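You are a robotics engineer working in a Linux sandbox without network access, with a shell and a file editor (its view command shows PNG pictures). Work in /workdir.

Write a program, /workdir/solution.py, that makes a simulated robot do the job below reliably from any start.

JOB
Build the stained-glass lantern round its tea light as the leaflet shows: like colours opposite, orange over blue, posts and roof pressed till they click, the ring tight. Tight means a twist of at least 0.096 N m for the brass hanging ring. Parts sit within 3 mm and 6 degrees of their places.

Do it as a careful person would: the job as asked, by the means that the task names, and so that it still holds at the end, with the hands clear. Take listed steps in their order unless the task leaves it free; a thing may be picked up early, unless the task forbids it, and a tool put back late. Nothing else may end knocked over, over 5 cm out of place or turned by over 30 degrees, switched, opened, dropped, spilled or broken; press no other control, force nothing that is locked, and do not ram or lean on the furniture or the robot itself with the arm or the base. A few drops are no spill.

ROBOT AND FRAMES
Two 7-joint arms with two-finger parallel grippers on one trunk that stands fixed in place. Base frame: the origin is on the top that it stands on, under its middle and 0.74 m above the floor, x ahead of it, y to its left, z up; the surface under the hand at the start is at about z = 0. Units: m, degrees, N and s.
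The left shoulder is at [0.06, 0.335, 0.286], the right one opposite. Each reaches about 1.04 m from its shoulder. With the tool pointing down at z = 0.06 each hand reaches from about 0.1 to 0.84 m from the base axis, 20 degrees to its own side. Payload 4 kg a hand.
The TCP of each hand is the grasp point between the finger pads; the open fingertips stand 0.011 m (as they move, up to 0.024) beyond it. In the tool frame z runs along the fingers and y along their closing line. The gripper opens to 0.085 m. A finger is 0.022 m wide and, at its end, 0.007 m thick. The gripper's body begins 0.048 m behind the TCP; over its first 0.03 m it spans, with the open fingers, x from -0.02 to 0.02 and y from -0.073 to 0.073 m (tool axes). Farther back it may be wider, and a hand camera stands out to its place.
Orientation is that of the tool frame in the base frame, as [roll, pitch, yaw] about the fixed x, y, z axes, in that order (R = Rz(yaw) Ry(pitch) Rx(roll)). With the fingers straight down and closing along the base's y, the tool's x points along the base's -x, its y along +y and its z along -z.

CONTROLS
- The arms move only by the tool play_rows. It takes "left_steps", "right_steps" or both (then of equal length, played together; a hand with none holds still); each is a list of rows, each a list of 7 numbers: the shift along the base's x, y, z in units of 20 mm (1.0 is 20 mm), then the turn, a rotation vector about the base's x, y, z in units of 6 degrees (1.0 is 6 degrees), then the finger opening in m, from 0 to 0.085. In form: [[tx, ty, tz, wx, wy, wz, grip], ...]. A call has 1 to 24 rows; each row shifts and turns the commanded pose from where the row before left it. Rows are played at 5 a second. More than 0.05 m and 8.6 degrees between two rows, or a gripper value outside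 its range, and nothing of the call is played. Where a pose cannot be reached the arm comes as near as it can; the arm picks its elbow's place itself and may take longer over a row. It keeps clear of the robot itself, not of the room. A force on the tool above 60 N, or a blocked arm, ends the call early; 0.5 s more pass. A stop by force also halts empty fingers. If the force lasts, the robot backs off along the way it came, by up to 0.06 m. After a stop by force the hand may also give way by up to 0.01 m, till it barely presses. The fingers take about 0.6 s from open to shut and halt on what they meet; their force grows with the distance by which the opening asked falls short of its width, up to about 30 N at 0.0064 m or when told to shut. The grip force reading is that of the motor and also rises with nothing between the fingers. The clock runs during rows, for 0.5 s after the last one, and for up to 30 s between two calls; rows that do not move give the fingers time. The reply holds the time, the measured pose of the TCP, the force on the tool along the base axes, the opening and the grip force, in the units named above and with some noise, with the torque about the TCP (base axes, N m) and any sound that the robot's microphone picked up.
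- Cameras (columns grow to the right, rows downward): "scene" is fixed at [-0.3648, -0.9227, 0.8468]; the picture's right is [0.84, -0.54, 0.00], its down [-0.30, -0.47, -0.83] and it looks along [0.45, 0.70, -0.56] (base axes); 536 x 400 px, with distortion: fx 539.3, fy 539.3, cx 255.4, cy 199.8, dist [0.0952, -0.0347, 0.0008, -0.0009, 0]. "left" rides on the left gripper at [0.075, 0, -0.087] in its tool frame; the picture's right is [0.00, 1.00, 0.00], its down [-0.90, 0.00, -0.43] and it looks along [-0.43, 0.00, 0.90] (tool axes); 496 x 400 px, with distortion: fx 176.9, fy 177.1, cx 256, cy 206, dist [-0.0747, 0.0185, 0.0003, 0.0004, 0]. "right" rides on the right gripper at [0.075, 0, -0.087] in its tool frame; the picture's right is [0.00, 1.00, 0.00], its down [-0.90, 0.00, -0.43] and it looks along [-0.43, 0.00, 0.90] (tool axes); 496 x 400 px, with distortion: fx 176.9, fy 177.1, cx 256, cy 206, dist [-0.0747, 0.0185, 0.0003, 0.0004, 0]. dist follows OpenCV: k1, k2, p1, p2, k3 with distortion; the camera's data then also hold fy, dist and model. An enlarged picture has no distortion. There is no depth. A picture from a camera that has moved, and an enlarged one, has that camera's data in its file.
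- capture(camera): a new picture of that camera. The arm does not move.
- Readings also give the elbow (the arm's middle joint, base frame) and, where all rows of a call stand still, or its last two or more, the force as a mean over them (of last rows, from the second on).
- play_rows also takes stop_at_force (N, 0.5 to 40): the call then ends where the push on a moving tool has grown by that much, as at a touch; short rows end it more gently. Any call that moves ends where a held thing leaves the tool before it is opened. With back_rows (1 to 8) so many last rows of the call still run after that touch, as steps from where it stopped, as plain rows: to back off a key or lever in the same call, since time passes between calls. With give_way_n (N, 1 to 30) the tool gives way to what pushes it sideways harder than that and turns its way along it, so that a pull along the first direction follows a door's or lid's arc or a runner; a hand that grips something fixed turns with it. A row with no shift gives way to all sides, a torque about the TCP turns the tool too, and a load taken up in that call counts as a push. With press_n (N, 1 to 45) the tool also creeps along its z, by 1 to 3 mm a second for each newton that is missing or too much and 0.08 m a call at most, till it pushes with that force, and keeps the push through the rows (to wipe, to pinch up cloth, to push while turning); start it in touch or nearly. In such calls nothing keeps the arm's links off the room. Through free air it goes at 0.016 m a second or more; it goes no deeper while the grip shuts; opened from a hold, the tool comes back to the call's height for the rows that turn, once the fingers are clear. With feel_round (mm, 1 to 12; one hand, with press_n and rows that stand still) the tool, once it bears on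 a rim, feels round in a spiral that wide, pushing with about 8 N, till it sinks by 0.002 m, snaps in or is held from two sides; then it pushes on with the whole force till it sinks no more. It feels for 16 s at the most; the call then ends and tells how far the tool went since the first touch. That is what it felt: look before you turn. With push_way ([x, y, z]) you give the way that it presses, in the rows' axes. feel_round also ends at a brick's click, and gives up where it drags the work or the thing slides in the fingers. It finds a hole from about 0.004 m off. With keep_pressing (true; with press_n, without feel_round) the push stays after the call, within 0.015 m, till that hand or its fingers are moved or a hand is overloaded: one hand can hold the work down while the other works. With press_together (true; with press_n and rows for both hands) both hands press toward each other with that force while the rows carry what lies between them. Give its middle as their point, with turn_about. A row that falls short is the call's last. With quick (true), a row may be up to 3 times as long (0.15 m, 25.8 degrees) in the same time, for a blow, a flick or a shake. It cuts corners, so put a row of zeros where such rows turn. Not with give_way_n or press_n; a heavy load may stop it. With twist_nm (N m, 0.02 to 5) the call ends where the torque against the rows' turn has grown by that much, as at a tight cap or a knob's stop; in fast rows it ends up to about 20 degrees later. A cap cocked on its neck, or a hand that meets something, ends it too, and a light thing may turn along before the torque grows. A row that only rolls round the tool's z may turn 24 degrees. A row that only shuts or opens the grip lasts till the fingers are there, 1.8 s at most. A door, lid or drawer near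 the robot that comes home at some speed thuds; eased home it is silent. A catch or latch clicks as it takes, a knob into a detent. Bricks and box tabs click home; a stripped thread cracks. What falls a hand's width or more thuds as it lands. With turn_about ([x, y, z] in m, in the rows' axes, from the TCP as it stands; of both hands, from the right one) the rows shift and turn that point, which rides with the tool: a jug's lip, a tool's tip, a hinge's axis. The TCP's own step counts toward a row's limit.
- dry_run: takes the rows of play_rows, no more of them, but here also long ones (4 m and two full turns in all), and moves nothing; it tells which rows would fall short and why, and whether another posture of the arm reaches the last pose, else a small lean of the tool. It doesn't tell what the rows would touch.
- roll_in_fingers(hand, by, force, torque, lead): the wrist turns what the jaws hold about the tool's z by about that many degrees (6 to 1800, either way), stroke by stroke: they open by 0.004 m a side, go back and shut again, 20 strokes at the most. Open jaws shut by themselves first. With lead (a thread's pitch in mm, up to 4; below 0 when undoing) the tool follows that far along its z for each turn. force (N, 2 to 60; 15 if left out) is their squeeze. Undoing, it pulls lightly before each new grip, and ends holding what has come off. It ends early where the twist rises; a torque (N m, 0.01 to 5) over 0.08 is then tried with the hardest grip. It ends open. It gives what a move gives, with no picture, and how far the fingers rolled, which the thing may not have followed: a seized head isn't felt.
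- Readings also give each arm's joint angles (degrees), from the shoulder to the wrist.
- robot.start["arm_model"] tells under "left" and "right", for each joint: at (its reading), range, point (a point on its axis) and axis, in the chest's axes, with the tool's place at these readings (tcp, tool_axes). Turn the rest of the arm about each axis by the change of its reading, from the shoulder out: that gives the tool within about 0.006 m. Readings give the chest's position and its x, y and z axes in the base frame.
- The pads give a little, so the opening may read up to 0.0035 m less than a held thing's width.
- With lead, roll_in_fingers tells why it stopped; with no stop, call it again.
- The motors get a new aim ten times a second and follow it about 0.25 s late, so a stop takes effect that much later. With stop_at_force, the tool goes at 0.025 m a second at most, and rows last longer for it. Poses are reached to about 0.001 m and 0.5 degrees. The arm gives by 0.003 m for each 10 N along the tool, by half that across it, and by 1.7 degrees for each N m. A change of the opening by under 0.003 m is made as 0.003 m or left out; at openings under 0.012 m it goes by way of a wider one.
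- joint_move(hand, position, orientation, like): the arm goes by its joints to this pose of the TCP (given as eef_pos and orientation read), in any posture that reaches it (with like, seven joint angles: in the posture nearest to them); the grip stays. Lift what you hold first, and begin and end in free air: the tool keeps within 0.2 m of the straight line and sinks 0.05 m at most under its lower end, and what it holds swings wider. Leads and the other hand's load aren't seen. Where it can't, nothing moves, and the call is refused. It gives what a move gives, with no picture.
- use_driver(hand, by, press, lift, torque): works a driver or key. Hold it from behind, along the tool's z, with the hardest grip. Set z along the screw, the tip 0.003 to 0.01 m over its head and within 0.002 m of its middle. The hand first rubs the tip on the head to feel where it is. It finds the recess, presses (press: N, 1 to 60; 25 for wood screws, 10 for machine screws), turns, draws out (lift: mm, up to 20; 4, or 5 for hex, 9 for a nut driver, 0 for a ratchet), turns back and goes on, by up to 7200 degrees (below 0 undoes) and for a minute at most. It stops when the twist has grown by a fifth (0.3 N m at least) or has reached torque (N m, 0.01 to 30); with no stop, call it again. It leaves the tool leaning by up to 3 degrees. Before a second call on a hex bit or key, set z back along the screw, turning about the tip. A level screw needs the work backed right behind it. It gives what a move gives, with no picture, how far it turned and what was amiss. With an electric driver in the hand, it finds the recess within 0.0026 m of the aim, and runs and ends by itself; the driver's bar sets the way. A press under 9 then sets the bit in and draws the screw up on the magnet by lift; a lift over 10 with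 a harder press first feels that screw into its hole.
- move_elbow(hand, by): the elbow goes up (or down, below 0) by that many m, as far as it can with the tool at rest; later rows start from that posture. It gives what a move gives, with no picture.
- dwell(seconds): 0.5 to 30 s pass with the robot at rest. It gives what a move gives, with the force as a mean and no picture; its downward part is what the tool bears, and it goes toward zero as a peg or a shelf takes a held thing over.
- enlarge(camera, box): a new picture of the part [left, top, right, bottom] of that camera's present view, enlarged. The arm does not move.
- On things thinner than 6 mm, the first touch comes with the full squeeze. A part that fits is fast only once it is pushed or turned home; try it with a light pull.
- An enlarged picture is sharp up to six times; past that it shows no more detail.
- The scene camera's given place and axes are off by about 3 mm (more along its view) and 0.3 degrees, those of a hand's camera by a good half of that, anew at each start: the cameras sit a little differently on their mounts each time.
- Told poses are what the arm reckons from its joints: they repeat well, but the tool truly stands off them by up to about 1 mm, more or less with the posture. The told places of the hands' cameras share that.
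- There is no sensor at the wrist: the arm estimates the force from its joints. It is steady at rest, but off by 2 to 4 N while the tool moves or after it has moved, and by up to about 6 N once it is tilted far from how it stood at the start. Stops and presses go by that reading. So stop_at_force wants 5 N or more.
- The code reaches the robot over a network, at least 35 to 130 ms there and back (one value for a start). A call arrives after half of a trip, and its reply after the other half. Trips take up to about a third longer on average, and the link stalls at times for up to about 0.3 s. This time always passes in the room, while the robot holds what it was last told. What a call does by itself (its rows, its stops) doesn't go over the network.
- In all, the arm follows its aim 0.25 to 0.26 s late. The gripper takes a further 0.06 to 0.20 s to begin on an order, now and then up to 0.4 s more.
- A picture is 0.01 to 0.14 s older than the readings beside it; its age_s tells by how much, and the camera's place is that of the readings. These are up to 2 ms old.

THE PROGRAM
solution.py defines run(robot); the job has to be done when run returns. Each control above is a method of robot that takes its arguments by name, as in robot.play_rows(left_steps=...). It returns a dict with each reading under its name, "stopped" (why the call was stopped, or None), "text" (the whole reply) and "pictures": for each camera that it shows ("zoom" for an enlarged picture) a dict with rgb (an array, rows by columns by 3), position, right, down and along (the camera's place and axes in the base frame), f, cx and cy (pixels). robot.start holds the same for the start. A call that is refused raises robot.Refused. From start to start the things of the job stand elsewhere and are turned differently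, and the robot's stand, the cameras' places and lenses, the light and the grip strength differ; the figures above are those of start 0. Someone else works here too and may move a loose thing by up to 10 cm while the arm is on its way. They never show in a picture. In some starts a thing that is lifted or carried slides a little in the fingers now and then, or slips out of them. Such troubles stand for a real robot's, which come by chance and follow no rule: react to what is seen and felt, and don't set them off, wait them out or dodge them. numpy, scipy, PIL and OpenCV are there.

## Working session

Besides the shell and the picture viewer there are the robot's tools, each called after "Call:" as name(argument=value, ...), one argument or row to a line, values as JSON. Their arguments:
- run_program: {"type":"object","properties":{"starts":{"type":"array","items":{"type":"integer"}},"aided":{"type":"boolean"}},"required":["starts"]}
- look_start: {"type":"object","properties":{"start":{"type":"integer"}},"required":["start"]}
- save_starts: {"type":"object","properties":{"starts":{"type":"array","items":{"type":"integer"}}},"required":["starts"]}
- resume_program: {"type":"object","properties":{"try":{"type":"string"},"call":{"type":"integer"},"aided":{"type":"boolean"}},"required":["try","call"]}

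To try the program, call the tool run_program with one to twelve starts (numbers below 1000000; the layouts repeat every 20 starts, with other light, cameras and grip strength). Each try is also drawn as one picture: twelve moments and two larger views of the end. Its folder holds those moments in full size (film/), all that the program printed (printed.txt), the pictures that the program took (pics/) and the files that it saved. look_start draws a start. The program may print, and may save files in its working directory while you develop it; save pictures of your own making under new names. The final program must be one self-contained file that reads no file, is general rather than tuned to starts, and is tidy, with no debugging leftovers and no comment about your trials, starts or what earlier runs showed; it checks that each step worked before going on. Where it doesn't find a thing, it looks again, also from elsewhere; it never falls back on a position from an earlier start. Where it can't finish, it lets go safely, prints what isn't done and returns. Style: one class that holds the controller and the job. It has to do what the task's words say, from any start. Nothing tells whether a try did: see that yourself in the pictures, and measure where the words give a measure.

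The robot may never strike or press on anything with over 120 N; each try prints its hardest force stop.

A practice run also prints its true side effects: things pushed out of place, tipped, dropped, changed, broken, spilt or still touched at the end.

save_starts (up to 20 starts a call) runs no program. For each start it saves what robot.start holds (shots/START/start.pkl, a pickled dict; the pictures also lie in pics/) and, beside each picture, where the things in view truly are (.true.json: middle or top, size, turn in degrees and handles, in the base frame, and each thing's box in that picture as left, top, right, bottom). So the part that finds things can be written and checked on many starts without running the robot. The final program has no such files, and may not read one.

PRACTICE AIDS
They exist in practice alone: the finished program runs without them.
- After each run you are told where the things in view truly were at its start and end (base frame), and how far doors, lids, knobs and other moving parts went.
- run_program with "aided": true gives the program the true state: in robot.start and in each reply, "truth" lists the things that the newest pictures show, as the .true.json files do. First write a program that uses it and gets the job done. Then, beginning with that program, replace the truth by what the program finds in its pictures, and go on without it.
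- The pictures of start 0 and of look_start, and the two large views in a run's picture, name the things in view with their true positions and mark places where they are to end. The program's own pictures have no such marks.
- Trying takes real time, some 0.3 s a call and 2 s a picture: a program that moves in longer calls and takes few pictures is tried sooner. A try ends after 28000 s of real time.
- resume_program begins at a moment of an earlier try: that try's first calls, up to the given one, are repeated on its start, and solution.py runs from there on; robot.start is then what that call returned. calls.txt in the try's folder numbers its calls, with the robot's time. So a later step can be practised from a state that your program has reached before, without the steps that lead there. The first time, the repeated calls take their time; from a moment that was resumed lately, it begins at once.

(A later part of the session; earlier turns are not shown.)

```bash
cd /workdir; sed -n 900,1300p src/main.py
```

```text
        if clarity > CLEAR:
            self.hold = compose(inverse(seen), self.tool())
        return clarity > max(CLEAR, 0.6 * self.clarity)

    def sight(self, x, y, yaw, rise):
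        """With the camera straight over the part's place, measures the lantern there; False if it isn't seen."""
        part = self.part
        mark, spans = POST_TOPS, dict.fromkeys((ALONG, ACROSS), 4 + rise / 3)
        if part is TEA_LIGHT:
            mark = BASE_EDGES
        elif part is POST:
            mark = SOCKET + (x, y, 0)
        elif part is ROOF:
            mark = NEAR_POST_TOPS
        elif part is RING:
            mark = ROOF_EDGES + (0, 0, ROOF_SEAT)
        if part not in (POST, RING):
            spans[YAW] = 1.5 + rise / 15
        middle = compose(self.lantern, upright(x, y, 0))[0] if part is POST else self.lantern[0]
        over = compose(compose(self.lantern, upright(x, y, part.entry + hover(part) + rise, yaw)), self.hold)
        self.travel(at_height(self.camera_at(middle, over[1]), over[0][2]))
        seen = not self.lost() and self.measure(mark, self.lantern, spans)
        self.lantern = seen or self.lantern
        return bool(seen)

    def in_place(self, part, goal):
        """Whether a picture shows the part at its goal; looks again from higher up if not."""
        for rise in (0, 30, 60):
            if rise:
                self.move(raised(self.aim[self.hand], 30))
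            seen = self.measure(part.edges, goal, {ACROSS: 5} if part.period == 180 else {ALONG: 5, ACROSS: 5})
            if seen and distance(seen, goal) < 3:
                return True
        return False

    # ------------------------------------------------------------ handling

    def close_on(self, part, pose):
        """Comes down on the part under the hand and shuts the fingers; False if something is in the way."""
        self.move(compose(pose, grip_on(part, headroom(part))))
        if part is BAR:
            pose = at_height(pose, max(pose[0][2], self.board + 6.5))
        if not self.move(compose(pose, grip_on(part, 3)), step=5, stop_at_force=10):
            return False
        self.move(compose(pose, grip_on(part)))
        self.set_grip(0)
        return self.holding()

    def take_up(self, part, pose):
        """Notes how the gripped part sits and draws it out of its rack; False if it didn't come along."""
        offset, axes = compose(inverse(pose), self.tool())
        self.part = part
        self.hold = offset * [1, 0, 1], pointing_down(0, np.degrees(np.arcsin(-axes[0, 2])))
        if not self.lost():
            self.check_hold()
        lift = max(27, (part.entry - part.seat + 5) * (distance(pose, self.lantern) < 70))
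        return self.move(raised(self.aim[self.hand], lift), step=5) and not self.lost()

    def pick(self, part, pose):
        if self.close_on(part, pose) and self.take_up(part, pose):
            return True
        self.let_go(part)
        return False

    def let_go(self, part):
        self.part = None
        self.set_grip(part.opening)
        self.move(raised(self.aim[self.hand], headroom(part) - 3), step=8)

    def renew_hold(self):
        """Stands the held part on a clear spot, which tells how far it hangs down.

        All but a post also right themselves there between the opened fingers."""
        part, spot = self.part, upright(*self.clear_spot())
        self.travel(compose(raised(spot, hover(part)), self.hold))
        self.sink(self.board - (12 if part is POST else 1), step=2, stop_at_force=7)
        if self.lost():
            return
        if part is POST:
            spot = at_height(self.load(), self.board)
        else:
            self.part = None
            self.set_grip(part.opening)
            self.move(*2 * [compose(spot, grip_on(part))], step=5)
            self.set_grip(0)
        self.take_up(part, spot)

    def lay_down(self):
        """Lowers whatever is in the hand onto a clear spot, lets go and gives the spot; a pane is tipped over."""
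        self.part = None
        on_edge = self.gap() < 3.6
        spot = self.clear_spot(), pointing_down(0 if on_edge else 90 * SIDES[self.hand], 0)
        self.travel(at_height(spot, self.ceiling + 100))
        self.move(raised(spot, 125))
        self.move(raised(spot, finger_reach(self.gap())), step=4, trim=0, stop_at_force=7)
        self.set_grip(min(self.gap() + 14, 85))
        aside = np.array([0, 35 * on_edge * np.sign(spot[0][1] - self.lantern[0][1]), 12])
        self.move((self.aim[self.hand][0] + aside, spot[1]), at_height(spot, self.ceiling), step=10)
        return upright(*spot[0] + aside)

    def has_room(self, grasp):
        """Whether the hand's body stays off the bench and the lantern on its way to this grasp."""
        tools = [backed((grasp.middle, grasp.axes), by) for by in (8, 50, 100)]
        hull = (joined(*(place + HAND_HULL @ axes.T for place, axes in tools)) - self.lantern[0]) @ self.lantern[1]
        return (hull[:, 2] > np.where(abs(hull[:, :2]).max(1) < 56, POST_TOP + 8, 5)).all()

    def grab(self, grasp):
        """Feels its way down round a fallen part and lifts it; None if it was blocked, False if it missed."""
        self.use(grasp.hand)
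        opening = self.grip[self.hand] = min(grasp.width + 13, 85)
        deepest = backed((grasp.middle, grasp.axes), finger_reach(opening) - 7)
        above = backed(deepest, max(30, (grasp.middle[2] - self.ceiling) / grasp.axes[2, 2]))
        if not self.fly(above):
            self.park()
            return None
        if self.move(backed(deepest, 18), step=5, trim=0, stop_at_force=8):
            self.move(deepest, step=2, trim=0, stop_at_force=8)
        held = None
        if np.linalg.norm(self.tool()[0] - deepest[0]) < 12 + 11 * abs(grasp.axes[2, 0]):
            self.set_grip(max(grasp.width - 8, 0))
            held = (abs(self.gap() - grasp.width) < np.clip(grasp.width / 2, 2, 7)
                    and self.move(backed(self.aim[self.hand], 25), step=4, trim=0, stop_at_force=14))
            self.set_grip(0 if held else opening)
        self.move(above, at_height(above, self.ceiling + 80), step=20)
        return held and self.holding()

    def hand_over(self, part):
        """Holds the part by its ends up to the other hand, which takes it as it would from its rack."""
        giver, side = self.hand, SIDES[self.hand]
        taker, = set(SIDES) - {giver}
        offered = HANDOVER, spin('x', 45 * side)
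        sideways = side_height(part) * UP, pointing_down(90 * side, 90)
        self.travel(compose(offered, backed(sideways, finger_reach(self.gap()) - 4)))
        if not self.holding():
            return False
        self.hand = taker
        pose = self.inspect(part, offered, 0.7 * CLEAR)
        taken = pose and self.close_on(part, pose)
        if not taken:
            self.set_grip(part.opening)
            self.move(compose(pose or offered, grip_on(part, headroom(part) + 10)))
            self.use(giver)
            self.lay_down()
            return False
        self.hand = giver
        self.set_grip(min(self.gap() + 14, 85))
        self.move(backed(self.aim[giver], 70), step=15)
        self.use(taker)
        if not self.take_up(part, pose):
            self.lay_down()
            return False
        if part is not BAR:
            self.renew_hold()
        return True

    def grab_somehow(self, part, pose, failed):
        """Tries the best grasps on a fallen part and gives the one that holds it; None if none does."""
        options = list(filter(self.has_room, grasps(part, pose)))
        for _ in range(4 * bool(options)):
            grasp = min(options, key=lambda grasp: grasp.cost + sum(kinship(grasp, other) for other in failed))
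            held = self.grab(grasp)
            if held:
                return grasp
            failed += [grasp] * (2 if held is None else 1)
            if held is not None:
                break
        return None

    def retrieve(self, part, failed):
        """Takes up a part that has fallen over; True if that leaves it upright in a hand.

        One that can't be taken by its ends where it lies is first moved to a clear spot."""
        pose = next(filter(None, (self.find_fallen(part, spot) for spot in self.fallen_spots(part))), None)
        for _ in range(3):
            if not pose:
                break
            if abs(pose[1][2, 0]) < 0.09 if part is BAR else part is not POST and abs(pose[1][2, 2]) > 0.985:
                foot = self.board + part.rest * (pose[0][2] - part.top / 2 > self.board + 5)
                standing = self.inspect(part, upright(*pose[0][:2], foot, heading(pose)))
                if standing and self.pick(part, standing):
                    return True
            grasp = self.grab_somehow(part, pose, failed)
            if not grasp or grasp.proper and abs(self.gap() - grasp.width) < 3:
                return bool(grasp) and self.hand_over(part)
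            pose = self.find_fallen(part, self.lay_down())
        return False

    def fetch(self, part):
        """Gets such a part upright into a hand; looks again from elsewhere as long as that fails."""
        failed, misses = [], 0
        for viewpoint in [None] + 2 * VIEWPOINTS:
            try:
                if viewpoint:
                    self.survey(*viewpoint)
                pose = self.find(part)
                if pose and part is TEA_LIGHT:
                    pose = turned(pose, SIDES[self.hand] * (0, 90, 45, 135)[misses % 4])
                if pose and self.pick(part, pose):
                    return
                misses += bool(pose)
                if part.body and viewpoint and self.retrieve(part, failed):
                    return
            except HeldUp:
                self.withdraw()
        raise RuntimeError(f'no {part.name} could be found and picked up')

    def carry(self, *poses, **options):
        """Takes the held part through the poses."""
        return self.move(*(compose(pose, self.hold) for pose in poses), **options)

    def line_up(self, entry):
        """Comes down to just over the entry in small steps, making up what the foot misses sideways."""
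        self.carry(raised(entry, 7), step=10)
        bias = np.zeros(3)
        for count, rise in enumerate((4.5, 2.8, 1.5, 2.5, 1.5, 2.5, 1.5)):
            miss = (self.load()[0] - entry[0]) * [1, 1, 0]
            if count in (3, 5) and np.linalg.norm(miss) < 0.3:
                break
            bias -= 0.6 * miss * (count > 0)
            self.carry(raised((entry[0] + bias, entry[1]), rise), trim=0)

    def sink(self, z, **options):
        """Lowers the held part's foot straight down towards this height; gives how far it stays above it."""
        foot = compose(self.aim[self.hand], inverse(self.hold))[0][2]
        self.move(raised(self.aim[self.hand], z - foot), trim=0, **options)
        return self.load()[0][2] - z

    def insert(self, goal, wary):
        """Feeds the held part into its place and down to its seat; False if it won't go."""
        part = self.part
        entry = raised(goal, part.entry - part.seat)
        for nudge in NUDGES:
            self.carry(raised(entry, hover(part)))
            if self.lost() or not self.check_slide() and wary:
                return False
            self.line_up(compose(entry, upright(*nudge, 0)))
            if self.sink(entry[0][2] - 3, step=1) < 1.5 or part is RING:
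                break
        else:
            return False
        if part is ROOF:
            return self.clicks >= self.catches
        start, clicks = self.aim[self.hand], self.clicks
        overshoot, shortfall = (2, 6) if part in (POST, RING) else (0, 2.5)
        for nudge in NUDGES:
            if any(nudge):
                self.move(at_height((start[0] + goal[1] @ (*nudge, 0), start[1]), self.tool()[0][2] + 2), trim=0)
            seated = self.sink(goal[0][2] - overshoot, step=4, stop_at_force=8) < shortfall
            if seated or part is RING or part is POST and self.clicks > clicks:
                return True
        return False

    def secure(self, goal, clicks):
        """Makes the seated part fast in the way that it takes; False if no catch is heard beyond these clicks.

        The roof is let go before it is pressed, so that it centres itself and doesn't lever a post out."""
        part = self.part
        if part is RING:
            return self.start_thread(goal)
        if part not in (POST, ROOF):
            return True
        if part is ROOF:
            self.let_go(part)
            self.prod(raised(goal, part.top), 40)
        elif self.clicks <= clicks:
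            self.press(26)
        self.catches += self.clicks > clicks
        return self.clicks > clicks

    def reseat_posts(self, near):
        """Presses posts that have popped out of their catches home again, as long as the roof is off."""
        tops = [compose(self.lantern, upright(x, y, POST_TOP)) for x, y in CORNERS[:self.catches]]
        for top in sorted(tops, key=lambda top: distance(top, near)):
            if self.clicks < self.catches <= len(CORNERS):
                self.prod(top, 26)

    def start_thread(self, goal):
        """Gives the ring half a turn under a light push; True if a light pull then finds it fast."""
        foot = at_height(goal, self.load()[0][2] - 1.2)
        self.carry(foot, screwed(foot, 90), screwed(foot, 180), trim=0)
        height = self.tool()[0][2]
        self.move(at_height(self.aim[self.hand], height + 2.5), trim=0)
        fast = self.tool()[0][2] - height < 1.0
        self.ease_off()
        return fast

    def loop_lead(self, guess, span):
        """By how much the ring's loop is turned anticlockwise from the hand."""
        load = self.load()
        seen = self.measure(LOOP_EDGES, turned(load, guess), {ALONG: 3, ACROSS: 2.5, YAW: span})
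        return wrap(heading(seen) - heading(load), 180) if seen else None

    def tighten(self, goal):
        """Screws the ring down till the pads, at their hardest grip, slip round on its nut.

        That takes over twice the twist asked for. The loop must not be jammed against the pads,
        so they grip some way back, and a picture after each step shows whether it has followed."""
        foot = screwed(goal, 180)
        self.part, self.hold = None, grip_on(RING)
        yaw, lead, stalls = -180, 0, 0
        for _ in range(70):
            if lead is None or lead > 12 - RING_LEAD or yaw - RING_STEP < -200:
                self.set_grip(RING.opening)
                lead = self.loop_lead(0, 60) if lead is None else lead
                if lead is None:
                    return False
                back = wrap(yaw + lead + RING_LEAD + 65, 180) - 65 - yaw
                self.carry(foot, turned(foot, back / 2), turned(foot, back), turn=22)
                self.set_grip(0)
                foot, yaw, lead = turned(foot, back), yaw + back, -RING_LEAD
            self.carry(foot, screwed(foot, RING_STEP), turn=16, trim=0)
            foot, yaw = screwed(foot, RING_STEP), yaw - RING_STEP
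            before, lead = lead, self.loop_lead(lead + RING_STEP / 2, 35)
            stalls = stalls + 1 if lead is not None and lead - before > RING_STEP * 2 / 3 else 0
            if stalls == 2:
                return True
        return False

    def place(self, x, y, across):
        """Takes the held part to its place and makes it fast there; gives that place, or None if it failed."""
        part = self.part
        yaw = 90 * SIDES[self.hand] * across + 90 * (part is RING)
        for attempt in range(7 if part in PANES else 3):
            seen = self.sight(x, y, yaw, 15 * (attempt % 3))
            goal, clicks = compose(self.lantern, upright(x, y, part.seat, yaw)), self.clicks
            if seen and self.insert(goal, wary=attempt < 5) and self.secure(goal, clicks) and not self.lost():
                return goal
            if self.holding():
                self.sink(goal[0][2] + part.entry - part.seat + hover(part), step=5)
            if not self.holding() or part is ROOF and self.clicks < self.catches:
                break
            if part in (POST, *PANES):
                self.renew_hold()
            else:
                self.check_slide()
                self.check_hold()
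        if self.holding():
            self.lay_down()
            self.reseat_posts(goal)
            return None
        if distance(self.tool(), goal) < 40:
            self.spots.setdefault(part.name, []).insert(0, goal)
        self.let_go(part)
        return None

    def mount_part(self, part, x, y, across):
        for _ in range(4):
            self.fetch(part)
            goal = self.place(x, y, across)
            if goal:
                break
        else:
            raise RuntimeError(f'the {part.name} would not go into its place')
        fast = part is not RING or self.tighten(goal)
        self.let_go(part)
        if not fast:
            raise RuntimeError('the ring was not seen to get tight')
        self.ceiling = max(self.ceiling, goal[0][2] + part.top + 25)
        if part is not RING and not self.in_place(part, goal):
            raise RuntimeError(f'the {part.name} is not to be seen in its place')
        self.reseat_posts(goal)
        if self.clicks < self.catches:
            raise RuntimeError('a catch has come open')

    def build(self):
        for viewpoint in VIEWPOINTS:
            self.survey(*viewpoint)
            base = self.find(BASE)
            if base:
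                break
        else:
            raise RuntimeError('the base was not to be seen')
        for _ in self.both_hands():
            base = self.feel_base(base)
        self.lantern = upright(*base[0], wrap(heading(base), 90))
        self.board = base[0][2] - BASE_HEIGHT
        self.ceiling = base[0][2] + POST_TOP + 25
        self.spots = {part.name: self.likely_spots(part) for part in RACKED}
        for step in STEPS:
            self.mount_part(*step)
            self.done += 1

    def withdraw(self):
        for _ in self.both_hands():
            if self.holding():
                self.lay_down()
        self.use(None)

    def run(self):
        for stage in (self.build, self.withdraw):
            try:
                stage()
            except (RuntimeError, self.robot.Refused) as trouble:
                print(f'Stopped: {trouble}.')
        missing = ', '.join(step[0].name for step in STEPS[self.done:])
        print(f'Not done: {missing}.' if missing else 'The lantern is built.')


def run(robot):
    LanternBuilder(robot).run()
```

```bash
cd /workdir; cat dev/debug.py; cat dev/h1.py; cat dev/ev.sh; ls runs | tail -30
```

```text
# ======== development layer
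import pickle as _pickle, traceback as _tb
np.set_printoptions(precision=2, suppress=True, linewidth=200)
_fit = fit
_LAST = {}
def fit(view, edges, pose, spans):
    found, q = _fit(view, edges, pose, spans)
    if view is _LAST.get('view'):
        self = _LAST['dev']
        self.rec.update(edges=edges, guess=pose, spans=spans, found=found, q=q)
        self.rec.setdefault('fits', []).append((edges, pose, spans, found, q))
        _pickle.dump(self.rec, open(self.name + '.pkl', 'wb'))
        _log(f'  M {self.name} q={q:.2f} at {found[0]} yaw {heading(found):.1f} change {_rel(pose, found)}')
    return found, q
_match = match
def match(views, body, seeds, chance):
    P, q = _match(views, body, seeds, chance)
    self = _LAST['dev']; ims = []
    for v in views:
        im = np.ascontiguousarray(v['rgb'][:, :, ::-1])
        for a, b in project(v, P[0] + body[0] @ P[1].T):
            cv2.line(im, tuple((a * 16).astype(int)), tuple(((a + b) * 8).astype(int)), (255, 255, 0), 1, cv2.LINE_AA, 4)
        ims.append(im[:390, :480])
    cv2.imwrite(f'match{self.n:03d}.png', np.hstack(ims))
    T = min(self.reading.get('truth') or [{'centre': [0, 0, 0]}], key=lambda t: np.linalg.norm(1000 * np.array(t['centre']) - P[0]))
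    _log(f'  R match{self.n:03d} q {q:.2f} at {P[0]} tilt {np.degrees(np.arccos(P[1][2, 2])):.0f} yaw {heading(P):.0f} | truth {T.get("name")} {T["centre"]} yaw {T.get("yaw")} tilt {T.get("tilt")}')
    return P, q
def _rel(a, b):
    d = compose(inverse(a), b); return np.r_[d[0], np.degrees(Rotation.from_matrix(d[1]).as_rotvec())]
_LOG = open('log.txt', 'w')
def _log(*a): print(*a, file=_LOG, flush=True)
class Dev(LanternBuilder):
    n = 0; calls = 0; where = ()
    def call(self, control, **a):
        r = super().call(control, **a); self.calls += 1
        h = self.hand; L = self.reading
        if control == 'enlarge': self.raw = r['pictures']['zoom']
        else:
            rows = a.get(h + '_steps', [])
            foot = ''
            if self.part: foot = f'foot {self.load()[0]} rot {np.degrees(Rotation.from_matrix(self.load()[1]).as_rotvec())}'
            _log(f'    #{self.calls} t{L["t"]} {"/".join(self.where[1:])} {h[0]} n{len(rows)} tcp {self.tool()[0]} {foot} F{L[h + "_wrist_force"]} Tz {L[h + "_torque"][2]} op {1000 * L[h + "_opening"]:.1f} J {np.round(L[h + "_joint angles"]).astype(int)} Ez {1000 * L[h + "_elbow"][2]:.0f}')
        if r.get('heard') or (r.get('stopped') and 'as much as was asked' not in r['stopped']):
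            _log(f'  !! #{self.calls} t{L["t"]} step {self.done} {"/".join(self.where)} heard={r.get("heard")} clicks={self.clicks} stopped={r.get("stopped")}')
        return r
    def picture(self, box):
        v = super().picture(box); self.n += 1
        self.name = f'p{self.n:03d}_{self.done:02d}_{self.where[-1] if self.where else ""}'
        cv2.imwrite(self.name + '.png', self.raw['rgb'][:, :, ::-1])
        self.rec = {'pic': {k: x for k, x in self.raw.items() if k != 'rgb'}, 'camera': v['camera'], 'tool': self.tool(), 'hand': self.hand,
                    'hold': self.hold if self.part else None, 'part': STEPS[min(self.done, 18)][0].name, 'truth': self.reading.get('truth'), 'lantern': self.lantern}
        self.rec['wood'] = self.wood[self.hand]; v['rgb'] = self.raw['rgb']
        _pickle.dump(self.rec, open(self.name + '.pkl', 'wb'))
        return v
    def close_up(self, *a):
        v = super().close_up(*a); _LAST['view'] = v; _LAST['dev'] = self
        return v
def _wrap(name):
    f = getattr(LanternBuilder, name)
    def g(self, *a, **k):
        self.where += (name,)
        if name == 'mount_part':
            _log(f'== step {self.done} {a[0].name} {a[1:]} call {self.calls} t {self.reading["t"]}')
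            _pickle.dump({k: v for k, v in vars(self).items() if k in ('aim', 'grip', 'mount', 'hand', 'lantern', 'board', 'ceiling', 'clicks', 'catches', 'done', 'calls', 'n', 'wood', 'lens')}, open(f'state{self.done:02d}.pkl', 'wb'))
        try:
            h0 = self.hold
            r = f(self, *a, **k)
            if name == 'check_slide' and abs(h0[0][2] - self.hold[0][2]) > 0.5: _log(f'  !! #{self.calls} step {self.done} slide {self.hold[0][2] - h0[0][2]:.1f}')
            if name == 'check_slide' and abs(heading(h0) - heading(self.hold)) % 360 > 1 and abs(heading(h0) - heading(self.hold)) < 359: _log(f'  !! #{self.calls} step {self.done} swivel {wrap(heading(self.hold) - heading(h0), 360):.1f}')
            if r is False or (r is None and name == 'inspect'): _log(f'  !! #{self.calls} step {self.done} {name} -> {r}')
            if name in ('prod', 'loop_lead'): _log(f'  R {name} {r}')
            if name == 'clear_spot': _log(f'  R clear_spot {r}')
            if name == 'grab': _log(f'  R grab -> {r}: cost {a[0].cost:.1f} {a[0].hand} at {a[0].middle} z {a[0].axes[:, 2]} y {a[0].axes[:, 1]} x {a[0].axes[:, 0]} w {a[0].width:.0f} proper {a[0].proper}')
            if name in ('hand_over', 'retrieve', 'fetch', 'lay_down', 'renew_hold'): _log(f'  R {name} -> {r if name != "lay_down" else r[0]} #{self.calls} t {self.reading["t"]}')
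            if name == 'sink': _log(f'  S sink left {r:.1f}')
            return r
        finally:
            self.where = self.where[:-1]
    setattr(Dev, name, g)
for _n in [n for n in vars(LanternBuilder) if callable(getattr(LanternBuilder, n)) and n not in
           ('__init__', 'call', 'tool', 'load', 'lost', 'wound_up', 'fly', 'close_up', 'shift_camera', 'both_hands', 'rows_to', 'move', 'picture', 'measure', 'camera_at', 'carry', 'run', 'build', 'likely_spots', 'gap', 'lantern_hull', 'blobs', 'use_nearer', 'has_room', 'holding', 'fallen_spots')]:
    _wrap(_n)
def run(robot):
    d = Dev(robot)
    try:
        d.run()
    except Exception:
        print(_tb.format_exc())
    print('t', d.reading['t'], 'calls', d.calls, 'pictures', d.n, 'clicks', d.clicks)


# ======== practice: let chosen parts fall on the way, by opening the fingers
class Dropper(Dev):
    plan = {}
    def fly(self, goal):
        if self.part and self.where[-2:] == ('sight', 'travel') and self.plan.get(self.done):
            self.plan[self.done] -= 1
            start = self.aim[self.hand]
            level = max(goal[0][2], self.ceiling + self.hold[0][2] + hover(self.part) - HOVER)
            up = self.rows_to(at_height(start, level), 40, 8) + self.rows_to(at_height(start, level), 40, 8)
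            rows = up + self.rows_to(at_height(goal, level), 40, 8)
            k = int(self.rng.integers(1, len(up) + 1) if self.rng.random() < FAR else self.rng.integers(len(up), max(len(up) + 1, len(rows) - 2)))
            rows = [list(r) for r in rows[:k + 2]]
            for r in rows[k:]: r[6] = (self.part.held + 4) / 1000
            r = self.call('play_rows', **{self.hand + '_steps': rows}); self.aim[self.hand] = self.tool()
            self.call('play_rows', **{self.hand + '_steps': [[0, 0, 0, 0, 0, 0, 0]]})
            _log(f'  !! DROP step {self.done} {self.part.name} row {k} of {len(up)} up; foot {self.load()[0]} heard {r.get("heard")}')
            if self.lost(): return False
        return super().fly(goal)
def run(robot):
    d = Dropper(robot)
    seed = int(abs(robot.start['left_eef_pos'][0]) * 1e5) % 1000
    d.rng = np.random.default_rng(seed + SALT)
    d.plan = {i: int(d.rng.random() < p) for i, p in enumerate(CHANCES)}
    del STEPS[len(CHANCES):]
    print('drops at', [i for i, n in d.plan.items() if n])
    try:
        d.run()
    except Exception:
        print(_tb.format_exc()[-900:])
    print('t', d.reading['t'], 'calls', d.calls, 'pictures', d.n, 'clicks', d.clicks)
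#!/bin/bash
for d in "$@"; do echo "### $d"; grep -E '!!|R (match|grab|hand_over|lay_down|renew_hold)' $d/log.txt | grep -v "heard=.*snap.* stopped=None" | grep -vE 'retrieve -> False|sight -> False|inspect -> None' | sed -E 's/mount_part\///; s/; the commanded.*//; s/ y \[.*\] w/ w/; s/ +/ /g; s/grooved lantern //; s/heard=None //' | cut -c1-${W:-170}; done
027_start4
027_start5
027_start6
027_start7
027_start8
027_start9
028_start200
028_start201
028_start202
028_start203
028_start204
028_start205
028_start206
028_start207
028_start208
028_start209
028_start210
028_start211
029_start0
029_start1
029_start10
029_start11
029_start12
029_start2
029_start3
029_start4
029_start5
029_start6
029_start7
029_start8
```

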